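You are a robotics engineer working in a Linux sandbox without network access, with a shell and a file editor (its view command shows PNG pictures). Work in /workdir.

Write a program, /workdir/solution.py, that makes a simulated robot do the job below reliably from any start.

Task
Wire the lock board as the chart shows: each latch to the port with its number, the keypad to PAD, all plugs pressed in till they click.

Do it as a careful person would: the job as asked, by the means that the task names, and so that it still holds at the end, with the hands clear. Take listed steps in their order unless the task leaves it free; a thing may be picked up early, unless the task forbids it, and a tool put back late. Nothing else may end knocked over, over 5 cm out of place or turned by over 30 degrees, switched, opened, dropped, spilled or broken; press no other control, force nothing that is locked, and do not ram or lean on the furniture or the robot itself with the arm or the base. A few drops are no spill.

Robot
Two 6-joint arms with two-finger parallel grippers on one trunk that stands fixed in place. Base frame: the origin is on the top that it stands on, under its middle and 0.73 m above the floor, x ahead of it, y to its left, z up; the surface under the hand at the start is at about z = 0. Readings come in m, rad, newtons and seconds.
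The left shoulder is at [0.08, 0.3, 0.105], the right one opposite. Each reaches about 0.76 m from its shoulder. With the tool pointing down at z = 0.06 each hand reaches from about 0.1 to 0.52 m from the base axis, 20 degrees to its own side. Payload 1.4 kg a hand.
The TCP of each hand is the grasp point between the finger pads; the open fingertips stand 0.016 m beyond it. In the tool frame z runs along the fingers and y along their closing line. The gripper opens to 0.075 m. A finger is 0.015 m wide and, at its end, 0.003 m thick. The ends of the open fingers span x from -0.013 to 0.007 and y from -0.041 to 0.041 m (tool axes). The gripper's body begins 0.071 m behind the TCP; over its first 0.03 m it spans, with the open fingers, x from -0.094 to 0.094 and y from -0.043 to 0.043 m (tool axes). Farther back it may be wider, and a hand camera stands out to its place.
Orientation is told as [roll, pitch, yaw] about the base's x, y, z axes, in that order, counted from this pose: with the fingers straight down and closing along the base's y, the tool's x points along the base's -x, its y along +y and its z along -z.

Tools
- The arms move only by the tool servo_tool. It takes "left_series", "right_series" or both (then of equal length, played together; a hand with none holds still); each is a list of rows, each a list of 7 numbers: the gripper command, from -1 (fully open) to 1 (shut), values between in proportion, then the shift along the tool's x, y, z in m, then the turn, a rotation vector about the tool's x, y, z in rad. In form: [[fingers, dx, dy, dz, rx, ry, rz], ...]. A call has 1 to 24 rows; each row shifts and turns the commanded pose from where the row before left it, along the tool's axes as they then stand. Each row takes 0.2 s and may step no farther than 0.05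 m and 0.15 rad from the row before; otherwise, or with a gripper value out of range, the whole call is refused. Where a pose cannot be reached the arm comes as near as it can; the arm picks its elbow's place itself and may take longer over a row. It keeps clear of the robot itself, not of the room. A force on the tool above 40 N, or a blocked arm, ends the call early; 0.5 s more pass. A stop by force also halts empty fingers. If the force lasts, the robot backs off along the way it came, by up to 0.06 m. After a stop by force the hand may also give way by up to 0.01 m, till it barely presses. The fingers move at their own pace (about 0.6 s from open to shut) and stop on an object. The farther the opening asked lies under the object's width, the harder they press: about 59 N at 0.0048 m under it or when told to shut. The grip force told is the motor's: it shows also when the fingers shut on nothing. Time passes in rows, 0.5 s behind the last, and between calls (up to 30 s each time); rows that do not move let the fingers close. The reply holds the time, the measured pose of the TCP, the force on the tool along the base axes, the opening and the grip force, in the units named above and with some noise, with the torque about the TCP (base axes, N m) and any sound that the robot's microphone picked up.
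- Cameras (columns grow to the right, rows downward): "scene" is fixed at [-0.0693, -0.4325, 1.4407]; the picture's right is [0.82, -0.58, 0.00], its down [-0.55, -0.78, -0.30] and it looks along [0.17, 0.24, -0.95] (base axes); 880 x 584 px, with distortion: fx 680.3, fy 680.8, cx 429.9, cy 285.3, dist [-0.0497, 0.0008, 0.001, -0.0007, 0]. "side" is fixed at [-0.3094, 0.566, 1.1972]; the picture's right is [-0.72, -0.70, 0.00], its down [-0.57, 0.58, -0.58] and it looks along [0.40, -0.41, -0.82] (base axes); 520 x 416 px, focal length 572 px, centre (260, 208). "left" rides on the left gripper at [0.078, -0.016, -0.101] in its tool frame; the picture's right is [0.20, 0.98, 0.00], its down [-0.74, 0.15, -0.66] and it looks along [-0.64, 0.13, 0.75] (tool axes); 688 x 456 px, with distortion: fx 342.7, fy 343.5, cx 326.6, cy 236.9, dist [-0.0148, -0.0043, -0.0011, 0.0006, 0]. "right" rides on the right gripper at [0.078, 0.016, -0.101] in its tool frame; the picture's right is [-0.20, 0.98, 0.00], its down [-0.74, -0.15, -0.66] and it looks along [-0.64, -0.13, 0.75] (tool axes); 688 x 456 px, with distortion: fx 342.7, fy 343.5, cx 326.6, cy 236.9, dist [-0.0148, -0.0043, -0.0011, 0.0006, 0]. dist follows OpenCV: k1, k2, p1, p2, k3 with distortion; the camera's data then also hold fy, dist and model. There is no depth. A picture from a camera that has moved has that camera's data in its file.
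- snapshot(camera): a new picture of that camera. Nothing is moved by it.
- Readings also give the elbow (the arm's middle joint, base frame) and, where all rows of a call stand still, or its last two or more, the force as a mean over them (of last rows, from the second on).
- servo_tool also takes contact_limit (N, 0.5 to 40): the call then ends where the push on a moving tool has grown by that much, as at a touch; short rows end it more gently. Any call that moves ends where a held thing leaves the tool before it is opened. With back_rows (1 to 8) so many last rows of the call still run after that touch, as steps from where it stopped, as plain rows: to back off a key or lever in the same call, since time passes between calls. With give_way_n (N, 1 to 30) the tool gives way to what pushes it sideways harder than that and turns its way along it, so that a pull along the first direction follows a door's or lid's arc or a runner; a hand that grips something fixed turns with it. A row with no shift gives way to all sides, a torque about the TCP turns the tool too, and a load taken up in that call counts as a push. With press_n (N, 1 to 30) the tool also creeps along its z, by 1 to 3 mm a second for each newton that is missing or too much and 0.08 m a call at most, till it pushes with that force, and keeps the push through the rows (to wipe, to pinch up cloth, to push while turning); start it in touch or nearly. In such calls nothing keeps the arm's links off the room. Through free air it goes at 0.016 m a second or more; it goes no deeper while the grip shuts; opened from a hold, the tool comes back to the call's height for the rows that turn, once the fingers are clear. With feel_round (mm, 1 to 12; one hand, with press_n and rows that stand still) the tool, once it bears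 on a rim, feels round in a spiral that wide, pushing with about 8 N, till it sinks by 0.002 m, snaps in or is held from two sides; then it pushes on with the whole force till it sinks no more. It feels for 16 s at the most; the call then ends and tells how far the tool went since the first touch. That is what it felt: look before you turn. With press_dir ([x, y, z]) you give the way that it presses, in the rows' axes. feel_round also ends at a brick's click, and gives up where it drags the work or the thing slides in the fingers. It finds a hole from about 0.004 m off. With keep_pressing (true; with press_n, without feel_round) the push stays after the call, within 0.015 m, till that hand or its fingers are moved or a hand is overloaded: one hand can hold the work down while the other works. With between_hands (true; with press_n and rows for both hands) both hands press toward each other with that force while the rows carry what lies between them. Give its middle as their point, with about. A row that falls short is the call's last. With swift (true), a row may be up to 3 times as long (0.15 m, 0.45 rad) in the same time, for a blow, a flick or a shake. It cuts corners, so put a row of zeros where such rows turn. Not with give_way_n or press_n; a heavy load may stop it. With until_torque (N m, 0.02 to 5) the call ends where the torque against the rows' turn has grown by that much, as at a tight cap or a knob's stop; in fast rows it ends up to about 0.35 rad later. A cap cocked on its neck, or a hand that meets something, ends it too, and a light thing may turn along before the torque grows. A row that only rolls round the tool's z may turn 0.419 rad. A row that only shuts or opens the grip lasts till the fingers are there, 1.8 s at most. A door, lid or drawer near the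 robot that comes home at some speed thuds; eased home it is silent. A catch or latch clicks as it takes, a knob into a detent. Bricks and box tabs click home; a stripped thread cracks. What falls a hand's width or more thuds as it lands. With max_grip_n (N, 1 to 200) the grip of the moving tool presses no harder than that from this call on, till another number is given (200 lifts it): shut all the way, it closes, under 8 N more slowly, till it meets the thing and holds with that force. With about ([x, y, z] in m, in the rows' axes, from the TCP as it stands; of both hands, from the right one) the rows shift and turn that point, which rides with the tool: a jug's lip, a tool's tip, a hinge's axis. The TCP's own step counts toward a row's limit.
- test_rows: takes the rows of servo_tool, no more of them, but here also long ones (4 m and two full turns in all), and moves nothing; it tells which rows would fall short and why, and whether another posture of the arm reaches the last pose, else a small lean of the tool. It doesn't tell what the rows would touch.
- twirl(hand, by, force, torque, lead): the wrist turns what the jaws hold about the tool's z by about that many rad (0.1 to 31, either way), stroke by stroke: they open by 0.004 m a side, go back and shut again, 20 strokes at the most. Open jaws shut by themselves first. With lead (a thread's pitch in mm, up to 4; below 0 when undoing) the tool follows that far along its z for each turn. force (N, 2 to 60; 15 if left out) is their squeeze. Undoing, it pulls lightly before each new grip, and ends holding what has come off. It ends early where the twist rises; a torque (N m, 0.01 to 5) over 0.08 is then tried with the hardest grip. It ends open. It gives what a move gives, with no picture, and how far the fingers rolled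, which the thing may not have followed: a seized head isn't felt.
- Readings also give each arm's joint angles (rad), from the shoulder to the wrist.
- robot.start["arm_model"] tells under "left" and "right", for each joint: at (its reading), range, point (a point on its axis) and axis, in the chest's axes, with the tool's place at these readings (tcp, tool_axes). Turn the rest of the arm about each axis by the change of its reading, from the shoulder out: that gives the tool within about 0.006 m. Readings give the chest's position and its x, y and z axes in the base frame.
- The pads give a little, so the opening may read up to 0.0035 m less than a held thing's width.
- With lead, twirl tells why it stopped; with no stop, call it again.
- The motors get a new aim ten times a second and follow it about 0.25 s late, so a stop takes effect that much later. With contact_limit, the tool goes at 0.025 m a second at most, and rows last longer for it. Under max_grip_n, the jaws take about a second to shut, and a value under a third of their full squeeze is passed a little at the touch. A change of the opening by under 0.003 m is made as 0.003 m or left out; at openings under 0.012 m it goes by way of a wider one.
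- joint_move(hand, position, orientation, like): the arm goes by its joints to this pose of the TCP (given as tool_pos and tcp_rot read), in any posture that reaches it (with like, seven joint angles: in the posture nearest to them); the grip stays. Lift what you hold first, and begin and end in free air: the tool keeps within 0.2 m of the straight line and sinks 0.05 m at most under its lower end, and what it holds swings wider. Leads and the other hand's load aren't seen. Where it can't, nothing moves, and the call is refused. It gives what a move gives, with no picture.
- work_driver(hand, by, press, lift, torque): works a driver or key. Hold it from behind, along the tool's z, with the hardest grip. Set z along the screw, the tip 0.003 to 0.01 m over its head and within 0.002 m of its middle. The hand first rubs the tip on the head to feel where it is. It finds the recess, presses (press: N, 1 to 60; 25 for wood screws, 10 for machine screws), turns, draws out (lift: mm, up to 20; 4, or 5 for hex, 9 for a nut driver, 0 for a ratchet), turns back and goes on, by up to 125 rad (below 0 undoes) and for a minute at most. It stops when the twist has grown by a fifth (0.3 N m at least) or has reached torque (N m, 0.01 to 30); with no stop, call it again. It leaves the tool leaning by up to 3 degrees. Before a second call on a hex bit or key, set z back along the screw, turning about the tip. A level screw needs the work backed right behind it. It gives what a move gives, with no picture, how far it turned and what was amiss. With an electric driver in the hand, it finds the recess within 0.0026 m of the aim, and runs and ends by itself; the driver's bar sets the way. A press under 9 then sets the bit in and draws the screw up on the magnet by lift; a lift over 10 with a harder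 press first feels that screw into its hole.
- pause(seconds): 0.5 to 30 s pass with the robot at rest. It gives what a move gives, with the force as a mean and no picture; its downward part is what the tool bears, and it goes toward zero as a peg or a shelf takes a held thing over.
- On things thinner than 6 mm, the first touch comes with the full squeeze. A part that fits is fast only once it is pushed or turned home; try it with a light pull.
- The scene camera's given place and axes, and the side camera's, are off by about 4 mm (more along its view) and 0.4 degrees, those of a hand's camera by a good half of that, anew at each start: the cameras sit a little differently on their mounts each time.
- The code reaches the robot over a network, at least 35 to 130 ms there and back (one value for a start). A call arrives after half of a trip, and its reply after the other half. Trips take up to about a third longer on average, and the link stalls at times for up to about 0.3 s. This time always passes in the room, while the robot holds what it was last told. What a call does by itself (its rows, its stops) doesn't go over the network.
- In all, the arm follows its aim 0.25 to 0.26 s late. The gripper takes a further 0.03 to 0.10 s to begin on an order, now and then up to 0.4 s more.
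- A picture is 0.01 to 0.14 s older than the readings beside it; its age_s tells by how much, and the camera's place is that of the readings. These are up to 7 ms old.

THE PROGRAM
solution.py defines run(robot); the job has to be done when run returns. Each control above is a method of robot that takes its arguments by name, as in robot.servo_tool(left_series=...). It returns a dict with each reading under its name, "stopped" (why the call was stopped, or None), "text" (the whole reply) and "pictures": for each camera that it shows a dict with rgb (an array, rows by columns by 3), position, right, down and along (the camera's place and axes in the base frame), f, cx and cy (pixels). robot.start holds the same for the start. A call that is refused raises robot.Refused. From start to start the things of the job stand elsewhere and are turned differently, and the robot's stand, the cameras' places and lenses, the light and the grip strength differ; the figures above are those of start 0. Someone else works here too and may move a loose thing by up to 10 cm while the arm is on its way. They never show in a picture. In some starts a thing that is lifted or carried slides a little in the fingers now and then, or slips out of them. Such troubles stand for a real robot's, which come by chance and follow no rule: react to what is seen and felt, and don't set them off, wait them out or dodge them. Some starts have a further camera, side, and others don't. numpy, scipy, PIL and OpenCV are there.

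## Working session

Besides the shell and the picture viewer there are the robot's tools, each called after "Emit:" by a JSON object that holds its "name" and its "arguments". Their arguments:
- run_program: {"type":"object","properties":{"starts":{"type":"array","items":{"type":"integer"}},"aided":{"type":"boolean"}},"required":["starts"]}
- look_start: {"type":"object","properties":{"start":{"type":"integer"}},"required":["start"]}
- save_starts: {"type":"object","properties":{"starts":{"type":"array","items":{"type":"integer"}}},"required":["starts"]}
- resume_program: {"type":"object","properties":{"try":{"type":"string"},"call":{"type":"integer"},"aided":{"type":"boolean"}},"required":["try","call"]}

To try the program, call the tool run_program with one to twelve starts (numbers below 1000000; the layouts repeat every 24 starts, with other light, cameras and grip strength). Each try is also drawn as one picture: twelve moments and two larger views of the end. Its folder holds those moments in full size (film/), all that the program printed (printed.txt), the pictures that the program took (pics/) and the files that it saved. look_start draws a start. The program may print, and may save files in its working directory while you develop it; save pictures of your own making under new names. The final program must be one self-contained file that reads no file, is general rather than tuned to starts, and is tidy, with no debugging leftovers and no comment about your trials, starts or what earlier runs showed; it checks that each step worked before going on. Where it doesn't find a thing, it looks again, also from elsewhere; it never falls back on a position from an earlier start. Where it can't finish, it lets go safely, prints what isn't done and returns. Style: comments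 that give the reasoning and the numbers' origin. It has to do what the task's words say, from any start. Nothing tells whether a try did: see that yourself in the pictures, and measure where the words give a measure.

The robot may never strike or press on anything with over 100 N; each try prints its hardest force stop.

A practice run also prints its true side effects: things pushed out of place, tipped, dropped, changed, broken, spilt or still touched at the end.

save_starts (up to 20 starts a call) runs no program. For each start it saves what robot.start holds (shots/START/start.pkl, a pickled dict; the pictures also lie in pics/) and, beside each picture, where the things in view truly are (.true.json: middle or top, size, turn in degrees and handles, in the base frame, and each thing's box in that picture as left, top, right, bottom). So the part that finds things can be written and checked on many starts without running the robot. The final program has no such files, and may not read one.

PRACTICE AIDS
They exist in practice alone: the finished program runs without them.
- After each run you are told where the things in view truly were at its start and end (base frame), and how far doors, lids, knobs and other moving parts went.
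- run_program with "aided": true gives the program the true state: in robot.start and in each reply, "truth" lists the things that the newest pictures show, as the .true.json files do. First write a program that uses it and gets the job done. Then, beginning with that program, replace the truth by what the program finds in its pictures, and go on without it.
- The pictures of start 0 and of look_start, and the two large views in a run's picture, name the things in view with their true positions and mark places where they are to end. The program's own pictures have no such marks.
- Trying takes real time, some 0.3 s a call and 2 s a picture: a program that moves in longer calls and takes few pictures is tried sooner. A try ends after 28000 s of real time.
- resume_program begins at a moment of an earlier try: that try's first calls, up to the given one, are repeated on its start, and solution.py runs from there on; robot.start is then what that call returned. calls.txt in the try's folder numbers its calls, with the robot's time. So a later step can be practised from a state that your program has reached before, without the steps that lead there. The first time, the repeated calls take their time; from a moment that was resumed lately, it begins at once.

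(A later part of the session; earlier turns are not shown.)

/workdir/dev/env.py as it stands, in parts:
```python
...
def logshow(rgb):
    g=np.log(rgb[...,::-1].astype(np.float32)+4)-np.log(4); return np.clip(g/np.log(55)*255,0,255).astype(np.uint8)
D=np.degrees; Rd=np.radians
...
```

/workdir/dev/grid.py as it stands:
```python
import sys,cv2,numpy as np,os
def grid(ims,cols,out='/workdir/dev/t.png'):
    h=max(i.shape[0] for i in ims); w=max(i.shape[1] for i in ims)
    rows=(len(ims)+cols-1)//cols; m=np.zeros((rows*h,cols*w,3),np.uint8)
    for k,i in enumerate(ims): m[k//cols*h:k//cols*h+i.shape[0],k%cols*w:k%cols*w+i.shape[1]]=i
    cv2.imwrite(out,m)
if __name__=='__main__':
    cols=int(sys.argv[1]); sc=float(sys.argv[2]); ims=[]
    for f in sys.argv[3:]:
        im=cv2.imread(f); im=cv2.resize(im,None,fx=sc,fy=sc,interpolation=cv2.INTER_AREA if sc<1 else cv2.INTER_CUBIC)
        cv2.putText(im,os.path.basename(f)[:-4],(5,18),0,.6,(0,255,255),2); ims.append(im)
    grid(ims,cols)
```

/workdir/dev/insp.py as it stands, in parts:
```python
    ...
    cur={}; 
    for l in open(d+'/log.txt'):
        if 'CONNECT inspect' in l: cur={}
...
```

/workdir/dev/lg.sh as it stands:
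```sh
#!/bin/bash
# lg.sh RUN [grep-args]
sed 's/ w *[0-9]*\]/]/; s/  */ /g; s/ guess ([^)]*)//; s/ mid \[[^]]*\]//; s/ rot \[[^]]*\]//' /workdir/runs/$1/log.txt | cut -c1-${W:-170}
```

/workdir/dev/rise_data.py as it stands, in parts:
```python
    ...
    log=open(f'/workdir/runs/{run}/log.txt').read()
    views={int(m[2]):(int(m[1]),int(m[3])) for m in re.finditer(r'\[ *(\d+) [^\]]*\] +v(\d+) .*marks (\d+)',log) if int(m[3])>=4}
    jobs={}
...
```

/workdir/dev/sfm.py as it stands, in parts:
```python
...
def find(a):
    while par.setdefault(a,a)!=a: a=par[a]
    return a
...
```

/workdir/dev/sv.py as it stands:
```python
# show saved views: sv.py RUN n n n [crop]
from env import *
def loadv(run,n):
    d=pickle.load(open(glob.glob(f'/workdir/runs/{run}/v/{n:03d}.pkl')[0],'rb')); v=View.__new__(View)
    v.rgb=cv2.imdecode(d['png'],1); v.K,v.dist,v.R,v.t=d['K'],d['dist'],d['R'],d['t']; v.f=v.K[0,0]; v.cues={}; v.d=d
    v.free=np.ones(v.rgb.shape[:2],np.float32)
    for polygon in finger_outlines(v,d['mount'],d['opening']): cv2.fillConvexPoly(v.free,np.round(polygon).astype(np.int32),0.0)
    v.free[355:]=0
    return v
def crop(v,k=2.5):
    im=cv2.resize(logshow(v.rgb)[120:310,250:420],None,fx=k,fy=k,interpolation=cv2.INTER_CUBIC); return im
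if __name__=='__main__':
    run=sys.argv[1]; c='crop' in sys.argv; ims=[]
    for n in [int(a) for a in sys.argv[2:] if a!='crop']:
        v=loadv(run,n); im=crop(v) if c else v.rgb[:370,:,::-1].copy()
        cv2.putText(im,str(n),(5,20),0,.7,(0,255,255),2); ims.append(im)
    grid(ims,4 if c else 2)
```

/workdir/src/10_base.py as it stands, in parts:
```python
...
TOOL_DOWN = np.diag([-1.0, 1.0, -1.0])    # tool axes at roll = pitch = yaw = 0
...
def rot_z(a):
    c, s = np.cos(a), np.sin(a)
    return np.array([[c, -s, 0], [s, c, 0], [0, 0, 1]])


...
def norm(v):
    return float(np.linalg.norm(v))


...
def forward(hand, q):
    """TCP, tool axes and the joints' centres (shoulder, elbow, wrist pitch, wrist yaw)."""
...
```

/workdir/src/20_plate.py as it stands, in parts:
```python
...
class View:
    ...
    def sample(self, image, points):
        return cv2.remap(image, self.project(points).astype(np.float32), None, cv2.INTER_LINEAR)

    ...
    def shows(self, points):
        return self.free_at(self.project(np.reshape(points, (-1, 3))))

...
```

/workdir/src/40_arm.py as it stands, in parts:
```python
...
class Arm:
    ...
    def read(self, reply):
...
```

View /workdir/dev/t.png

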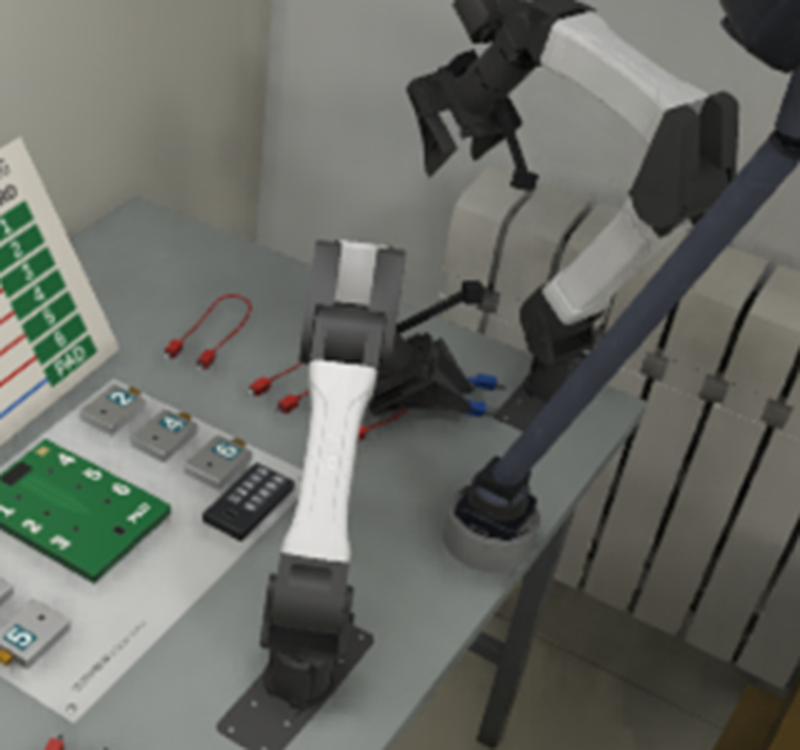

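```bash
cd /workdir; cat > dev/probe125.py <<'EOF'
import re
def run(robot):
    R = Rotation.from_euler("xyz", robot.start["left_tcp_rot"]).as_matrix() @ TOOL_DOWN
    def t(d, turn=(0,0,0), pre=()):
        rows = [[1, *map(float, R.T @ np.array(x)), 0, 0, 0] for x in pre]
        r = robot.test_rows(left_series=rows + [[1, *map(float, R.T @ np.array(d) / 20), *(np.array(turn) / 20).tolist()]] * 20)
        m = re.search(r"\(row (\d+): (.{25})", r["text"])
        print(pre, d, turn, (int(m[1]) - len(pre), m[2]) if m else "free")
    for d in ([0, 0, 0.1], [-0.1, 0, 0], [0, -0.1, 0], [0, 0.1, 0.1], [0, -0.1, 0.1], [0.05, 0, 0.1], [0.1, 0, 0.1], [0, 0.2, 0]):
        t(d)
    for y in (0.05, 0.1, 0.15):
        t([0, 0, 0.1], pre=[[0, y, 0]])
    for x in (0.03, 0.06):
        t([0, 0, 0.2], pre=[[x, 0, 0]])
    Rr = Rotation.from_euler("xyz", robot.start["right_tcp_rot"]).as_matrix() @ TOOL_DOWN
    r = robot.servo_tool(right_series=[[-1, *map(float, Rr.T @ np.array([0.02, -0.01, 0])), 0, 0, 0]] * 10)
    print("moved", r["right_joint angles"])
    for d in ([0, 0, 0.1], [-0.1, 0, 0], [0, -0.1, 0]):
        t(d)
EOF
cat src/10_base.py dev/probe125.py > solution.py
```

```text
(no output)
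```

Emit:
{"name": "resume_program", "arguments": {"try": "052_start125", "call": 28, "aided": true}}

```text
start 125: the program ran to its end; ended at 50 s after 17 calls; force stops 0; side effects: lock plug6a is still touched; lock red lead1 is still touched; picture: runs/054_start125/film.png
truly, at the start (base frame, m): red lead middle [0.144, 0.603, 0.003]; red plug middle [0.151, 0.506, 0.007], turned 18.0 degrees; red plug middle [0.196, 0.521, 0.007], turned 18.0 degrees; red lead middle [0.222, -0.15, 0.004]; red plug middle [0.261, -0.062, 0.007], turned 170.0 degrees; red plug middle [0.213, -0.052, 0.007], turned 170.0 degrees; red lead middle [0.281, 0.668, 0.003]; red plug middle [0.317, 0.578, 0.007], turned 36.0 degrees; red plug middle [0.356, 0.606, 0.007], turned 36.0 degrees; red lead middle [0.315, -0.156, 0.003]; red plug middle [0.353, -0.067, 0.007], turned 171.0 degrees; red plug middle [0.306, -0.059, 0.007], turned 171.0 degrees; red lead middle [0.562, 0.63, 0.003]; red plug middle [0.499, 0.557, 0.007], turned -27.0 degrees; red plug middle [0.541, 0.535, 0.007], turned -27.0 degrees; red lead middle [0.478, -0.16, 0.003]
truly, at the end (base frame, m): red lead middle [0.144, 0.603, 0.003]; red plug middle [0.151, 0.506, 0.007], turned 18.0 degrees; red plug middle [0.196, 0.521, 0.007], turned 18.0 degrees; red lead middle [0.205, -0.162, 0.004]; red plug middle [0.206, -0.07, 0.007], turned 168.0 degrees; red lead middle [0.281, 0.668, 0.003]; red plug middle [0.317, 0.578, 0.007], turned 36.0 degrees; red plug middle [0.356, 0.606, 0.007], turned 36.0 degrees; red lead middle [0.315, -0.156, 0.003]; red plug middle [0.353, -0.067, 0.007], turned 171.0 degrees; red plug middle [0.306, -0.059, 0.007], turned 171.0 degrees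; red lead middle [0.562, 0.63, 0.003]; red plug middle [0.499, 0.557, 0.007], turned -27.0 degrees; red plug middle [0.541, 0.535, 0.007], turned -27.0 degrees; red lead middle [0.478, -0.16, 0.003]; red plug middle [0.488, -0.064, 0.007], turned -171.0 degrees
() [0, 0, 0.1] (0, 0, 0) (4, 'the arm would meet the ro')
() [-0.1, 0, 0] (0, 0, 0) (4, 'the arm would meet the ro')
() [0, -0.1, 0] (0, 0, 0) (12, 'the arm would meet the ro')
() [0, 0.1, 0.1] (0, 0, 0) free
() [0, -0.1, 0.1] (0, 0, 0) (3, 'the arm would meet the ro')
() [0.05, 0, 0.1] (0, 0, 0) (6, 'the arm would meet the ro')
() [0.1, 0, 0.1] (0, 0, 0) (15, 'joint 4 at its end (1 is ')
() [0, 0.2, 0] (0, 0, 0) free
[[0, 0.05, 0]] [0, 0, 0.1] (0, 0, 0) free
[[0, 0.1, 0]] [0, 0, 0.1] (0, 0, 0) free
[[0, 0.15, 0]] [0, 0, 0.1] (0, 0, 0) free
[[0.03, 0, 0]] [0, 0, 0.2] (0, 0, 0) (14, 'joint 4 at its end (1 is ')
[[0.06, 0, 0]] [0, 0, 0.2] (0, 0, 0) (10, 'joint 4 at its end (1 is ')
moved [-0.422, 0.382, 0.0, 1.063, 1.056, 1.564, -0.037]
() [0, 0, 0.1] (0, 0, 0) (4, 'the arm would meet the ro')
() [-0.1, 0, 0] (0, 0, 0) (4, 'the arm would meet the ro')
() [0, -0.1, 0] (0, 0, 0) (12, 'the arm would meet the ro')
```

```bash
cd /workdir/dev; cat > t1.py <<'EOF'
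from env import *
q=np.array([1.166, 0.888, 0.0, 1.225, 0.913, 0.773, 1.529])
p,R,J=forward('left',q)
finger = FINGER_BALLS + [0, 0.007, 0, 0]
hand = np.vstack([finger, finger * [1, -1, 1, 1], BODY_BALLS]); hand[:, 3] += 0.06 * np.maximum(0.0127 - hand[:, 2], 0)
P=hand[:,:3]@R.T+p
B=np.array([[0,0,17.5],[-17.5,0,0],[0,-57.5,0],[0,-12.5,12.5],[13.7,0,27.5]])/1000
F=np.array([[0,0,0],[0,20,20],[0,40,40],[0,60,60],[20,0,20],[40,0,40],[60,0,60],[0,50,30],[0,50,60],[0,50,90],[30,0,30],[30,0,60],[30,0,90],[0,-30,0],[0,30,0]])/1000
best=[]
for x in np.arange(-0.04,0.12,0.01):
  for y in np.arange(-0.36,-0.12,0.01):
    for z in np.arange(0,0.35,0.01):
      c=np.array([x,y,z]); g=lambda D:(np.linalg.norm(P[None]+D[:,None]-c,axis=2)-hand[:,3]).min(1)
      b=g(B); r=b.mean(); best.append((np.sum((b-r)**2)+np.sum(np.maximum(r-g(F),0)**2),x,y,z,r))
for b in sorted(best)[:12]: print(np.round(np.sqrt(b[0])*1000,1),np.round(b[1:],3))
print((cdist(P,TRUNK_BALLS[:,:3])-TRUNK_BALLS[:,3]-hand[:,3:]).min())
EOF
python3 t1.py; for r in 052_start128 050_start2028 044_start110 043_start83 041_start47 039_start51 039_start52; do echo $r; W=130 ./lg.sh $r | grep -m1 -B3 -A2 "meet the robot" | cut -c1-140; done
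```

```text
2.2 [ 0.11  -0.22   0.09   0.022]
2.3 [ 0.09  -0.23   0.09   0.038]
2.7 [ 0.09  -0.23   0.1    0.045]
2.7 [ 0.11  -0.22   0.08   0.016]
2.9 [ 0.09  -0.23   0.08   0.033]
3.0 [ 0.08  -0.23   0.09   0.046]
3.2 [ 0.1   -0.23   0.09   0.032]
3.3 [ 0.1   -0.23   0.08   0.026]
3.3 [ 0.08  -0.21   0.1    0.048]
3.4 [ 0.1   -0.22   0.09   0.029]
3.5 [ 0.1   -0.22   0.1    0.035]
3.6 [ 0.11 -0.22  0.07  0.01]
-0.0016582182784582145
052_start128
[ 185 279.6] v62 left [-98.9 -0.1 53.7] f-180 t-43 r0 marks 13 d[-0.3 -0.6 0.1] TIP [-80.3 0.4 13.9]
[ 186 281.6] bear [ -0. -0. -18.] aim [-82. 0. 6.] got [-83.7 -0.2 0.9] F [ 0.7 0.8 14.6]
[ 187 283.0] !! servo_tool heard snap stopped None
[ 187 283.0] !! short out of reach, approached as far as the arm can: row 3 (row 3: the arm would meet the robot's body; short by 
[ 192 288.0] === CONNECT red latch 2 port 2
[ 194 290.4] v63 left [-113.8 -225.9 165.7] f120 t-30 r0 marks 3 d[ 0.6 2.3 -0.4] 
050_start2028
[ 88 169.4] land [-80.9 -0.4 14.2] F [ 0.3 -2. 6.4]
[ 89 169.4] v25 left [-90.2 -0.2 53.6] f-180 t-38 r0 marks 11 d[0.6 0.7 0.2] TIP [-80.3 0.3 14.4]
[ 90 171.6] !! servo_tool heard snap stopped None
[ 90 171.6] !! short out of reach, approached as far as the arm can: row 6 (row 6: the arm would meet the robot's body; short by 0
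[ 95 177.3] === CONNECT red latch 2 port 2
[ 97 179.2] v26 left [-122.9 -226. 166.8] f150 t-29 r1 marks 10 d[-1.6 -0.3 -4.6] 
044_start110
[ 247 404.1] land [-160.4 -96.4 14.2] F [-0.8 2.5 4.5]
[ 248 404.1] v70 left [-173.8 -96.6 57. ] f-178 t-42 r0 marks 17 d[-0.2 0. -0.9] TIP [-160.7 -96.3 13.4]
[ 249 406.2] bear [ -0. -0. -18.] aim [-165. -97. 6.] got [-165.9 -97.9 4.5] F [-2.1 -1.4 17.8]
[ 250 407.8] !! short out of reach, approached as far as the arm can: row 5 (row 5: the arm would meet the robot's body; short by 
[ 254 410.9] v71 left [-175.4 -96. 71.2] f-178 t-43 r0 marks 20 d[-0.6 0.4 -0.8] 
[ 254 410.9] held (x2.7 y0.0 z21.6 a41 n) q0.87 span 13.7 tip [-161.2 -95.9 28.7] 
043_start83
[ 11 16.6] plugs (0.1s) b[-285.5 -411.3 8. ] hd-144 tl90 y0.0 q0.89; b[-313.2 -372.8 10. ] hd-144 tl90 y0.0 q0.85
[ 11 16.6] best of 2: 9.5 b[-313.2 -372.8 10. ] hd-144 tl90 y0.0 q0.85 right [-307.5 -368.4 17.8] f-144 t35 r-2
[ 11 16.6] route gap 0
[ 13 25.1] !! short out of reach, approached as far as the arm can: row 2 (row 2: the arm would meet the robot's body; short by 0.
[ 14 25.9] RECOVER <run_path>.Setback: the right arm was stopped: out of reach
[ 17 29.1] === CONNECT blue keypad PAD
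041_start47
[ 104 156.7] v32 left [-374.5 -181.7 155.2] f-30 t45 r0 marks 5 d[-0.7 0.6 -0.1] 
[ 104 156.7] plugs (0.1s) r[-322.4 -241.6 7.6] hd112 tl90 y0.0 q0.93; r[-281. -216.4 9. ] hd114 tl90 y1.0 q0.88
[ 104 156.7] best of 6: 9.5 r[ 23.1 -295.3 7.8] hd96 tl90 y0.0 q0.95 right [ 24. -302.5 15.6] f96 t35 r-0
[ 105 168.9] !! short out of reach, approached as far as the arm can: row 5 (row 5: the arm would meet the robot's body; short by 
[ 106 169.9] RECOVER <run_path>.Setback: the left arm was stopped: out of reach
[ 109 173.5] === CONNECT red latch 2 port 2
039_start51
[ 305 438.8] land [-79.6 -0.3 13.5] F [-1.6 0.3 7.9]
[ 306 438.8] v67 left [-98.7 0.3 44.6] f180 t-30 r0 marks 15 d[ 0. 0.4 -0.1] TIP [-79.5 0.2 13.5]
[ 307 441.1] bear [ -0. -0. -18.] aim [-82. 0. 9.] got [-83.2 -1.5 5.5] F [ 0.3 0.4 15.6]
[ 308 442.9] !! short out of reach, approached as far as the arm can: row 6 (row 6: the arm would meet the robot's body; short by 
[ 312 446.3] v68 left [-99.7 -0.4 58.6] f-179 t-32 r1 marks 19 d[-0.6 0.4 -0.9] 
[ 312 446.3] held (x-13.5 y-0.2 z14.4 a31 n) q0.77 span 13.9 tip [-79.9 -0.1 28.8] 
039_start52
[ 147 247.1] land [-80.5 0.3 14.7] F [-1.8 0. 3.1]
[ 148 247.1] v35 left [-95.5 0.7 48.5] f180 t-41 r-0 marks 19 d[ 0.2 -0. -0.2] TIP [-80.3 0.3 14.6]
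[ 149 249.3] bear [ -0. -0. -18.] aim [-82. 0. 9.] got [-83.5 -1.1 5.5] F [-1.5 1.2 17.7]
[ 150 250.9] !! short out of reach, approached as far as the arm can: row 5 (row 5: the arm would meet the robot's body; short by 
[ 154 254.4] v36 left [-97.2 0.3 62.5] f-179 t-42 r1 marks 23 d[-0.1 0.7 -0.4] 
[ 154 254.4] held (x-6.1 y-0.2 z16.4 a44 n) q0.80 span 13.8 tip [-82.4 0.6 29.4] 
```

```bash
cd /workdir/dev; cat > t2.py <<'EOF'
from sv import *
import re
# for each run: overhead-rectified board in the view taken right after a given CONNECT
key=sys.argv[1]; ims=[]
for d in sorted(glob.glob('/workdir/runs/052_start*')+glob.glob('/workdir/runs/050_start*')):
    run=d.split('/')[-1]; L=open(d+'/log.txt').read()
    i=L.find(key)
    if i<0: continue
    best=None
    for m in list(re.finditer(r'\] +v(\d+) ',L[i:]))[:int(sys.argv[2])]:
        v=loadv(run,int(m[1])); o,yaw=v.d['plate']
        y,x=np.mgrid[80:-130:-0.8,-90:90:0.8]
        P=o+np.stack([x,y,0*x],-1)/1000@rot_z(yaw).T
        s=v.shows(P[::10,::10]).mean()
        if best is None or s>best[0]: best=(s,v.sample(logshow(v.rgb),P))
    im=best[1].copy(); cv2.putText(im,run[9:],(5,20),0,.7,(0,255,255),2); ims.append(im)
grid(ims,6)
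EOF
python3 t2.py "INSERT latch 4" 3; cp t.png t_a.png; python3 t2.py "INSERT port 5" 1; cp t.png t_b.png
```

```text
(no output)
```

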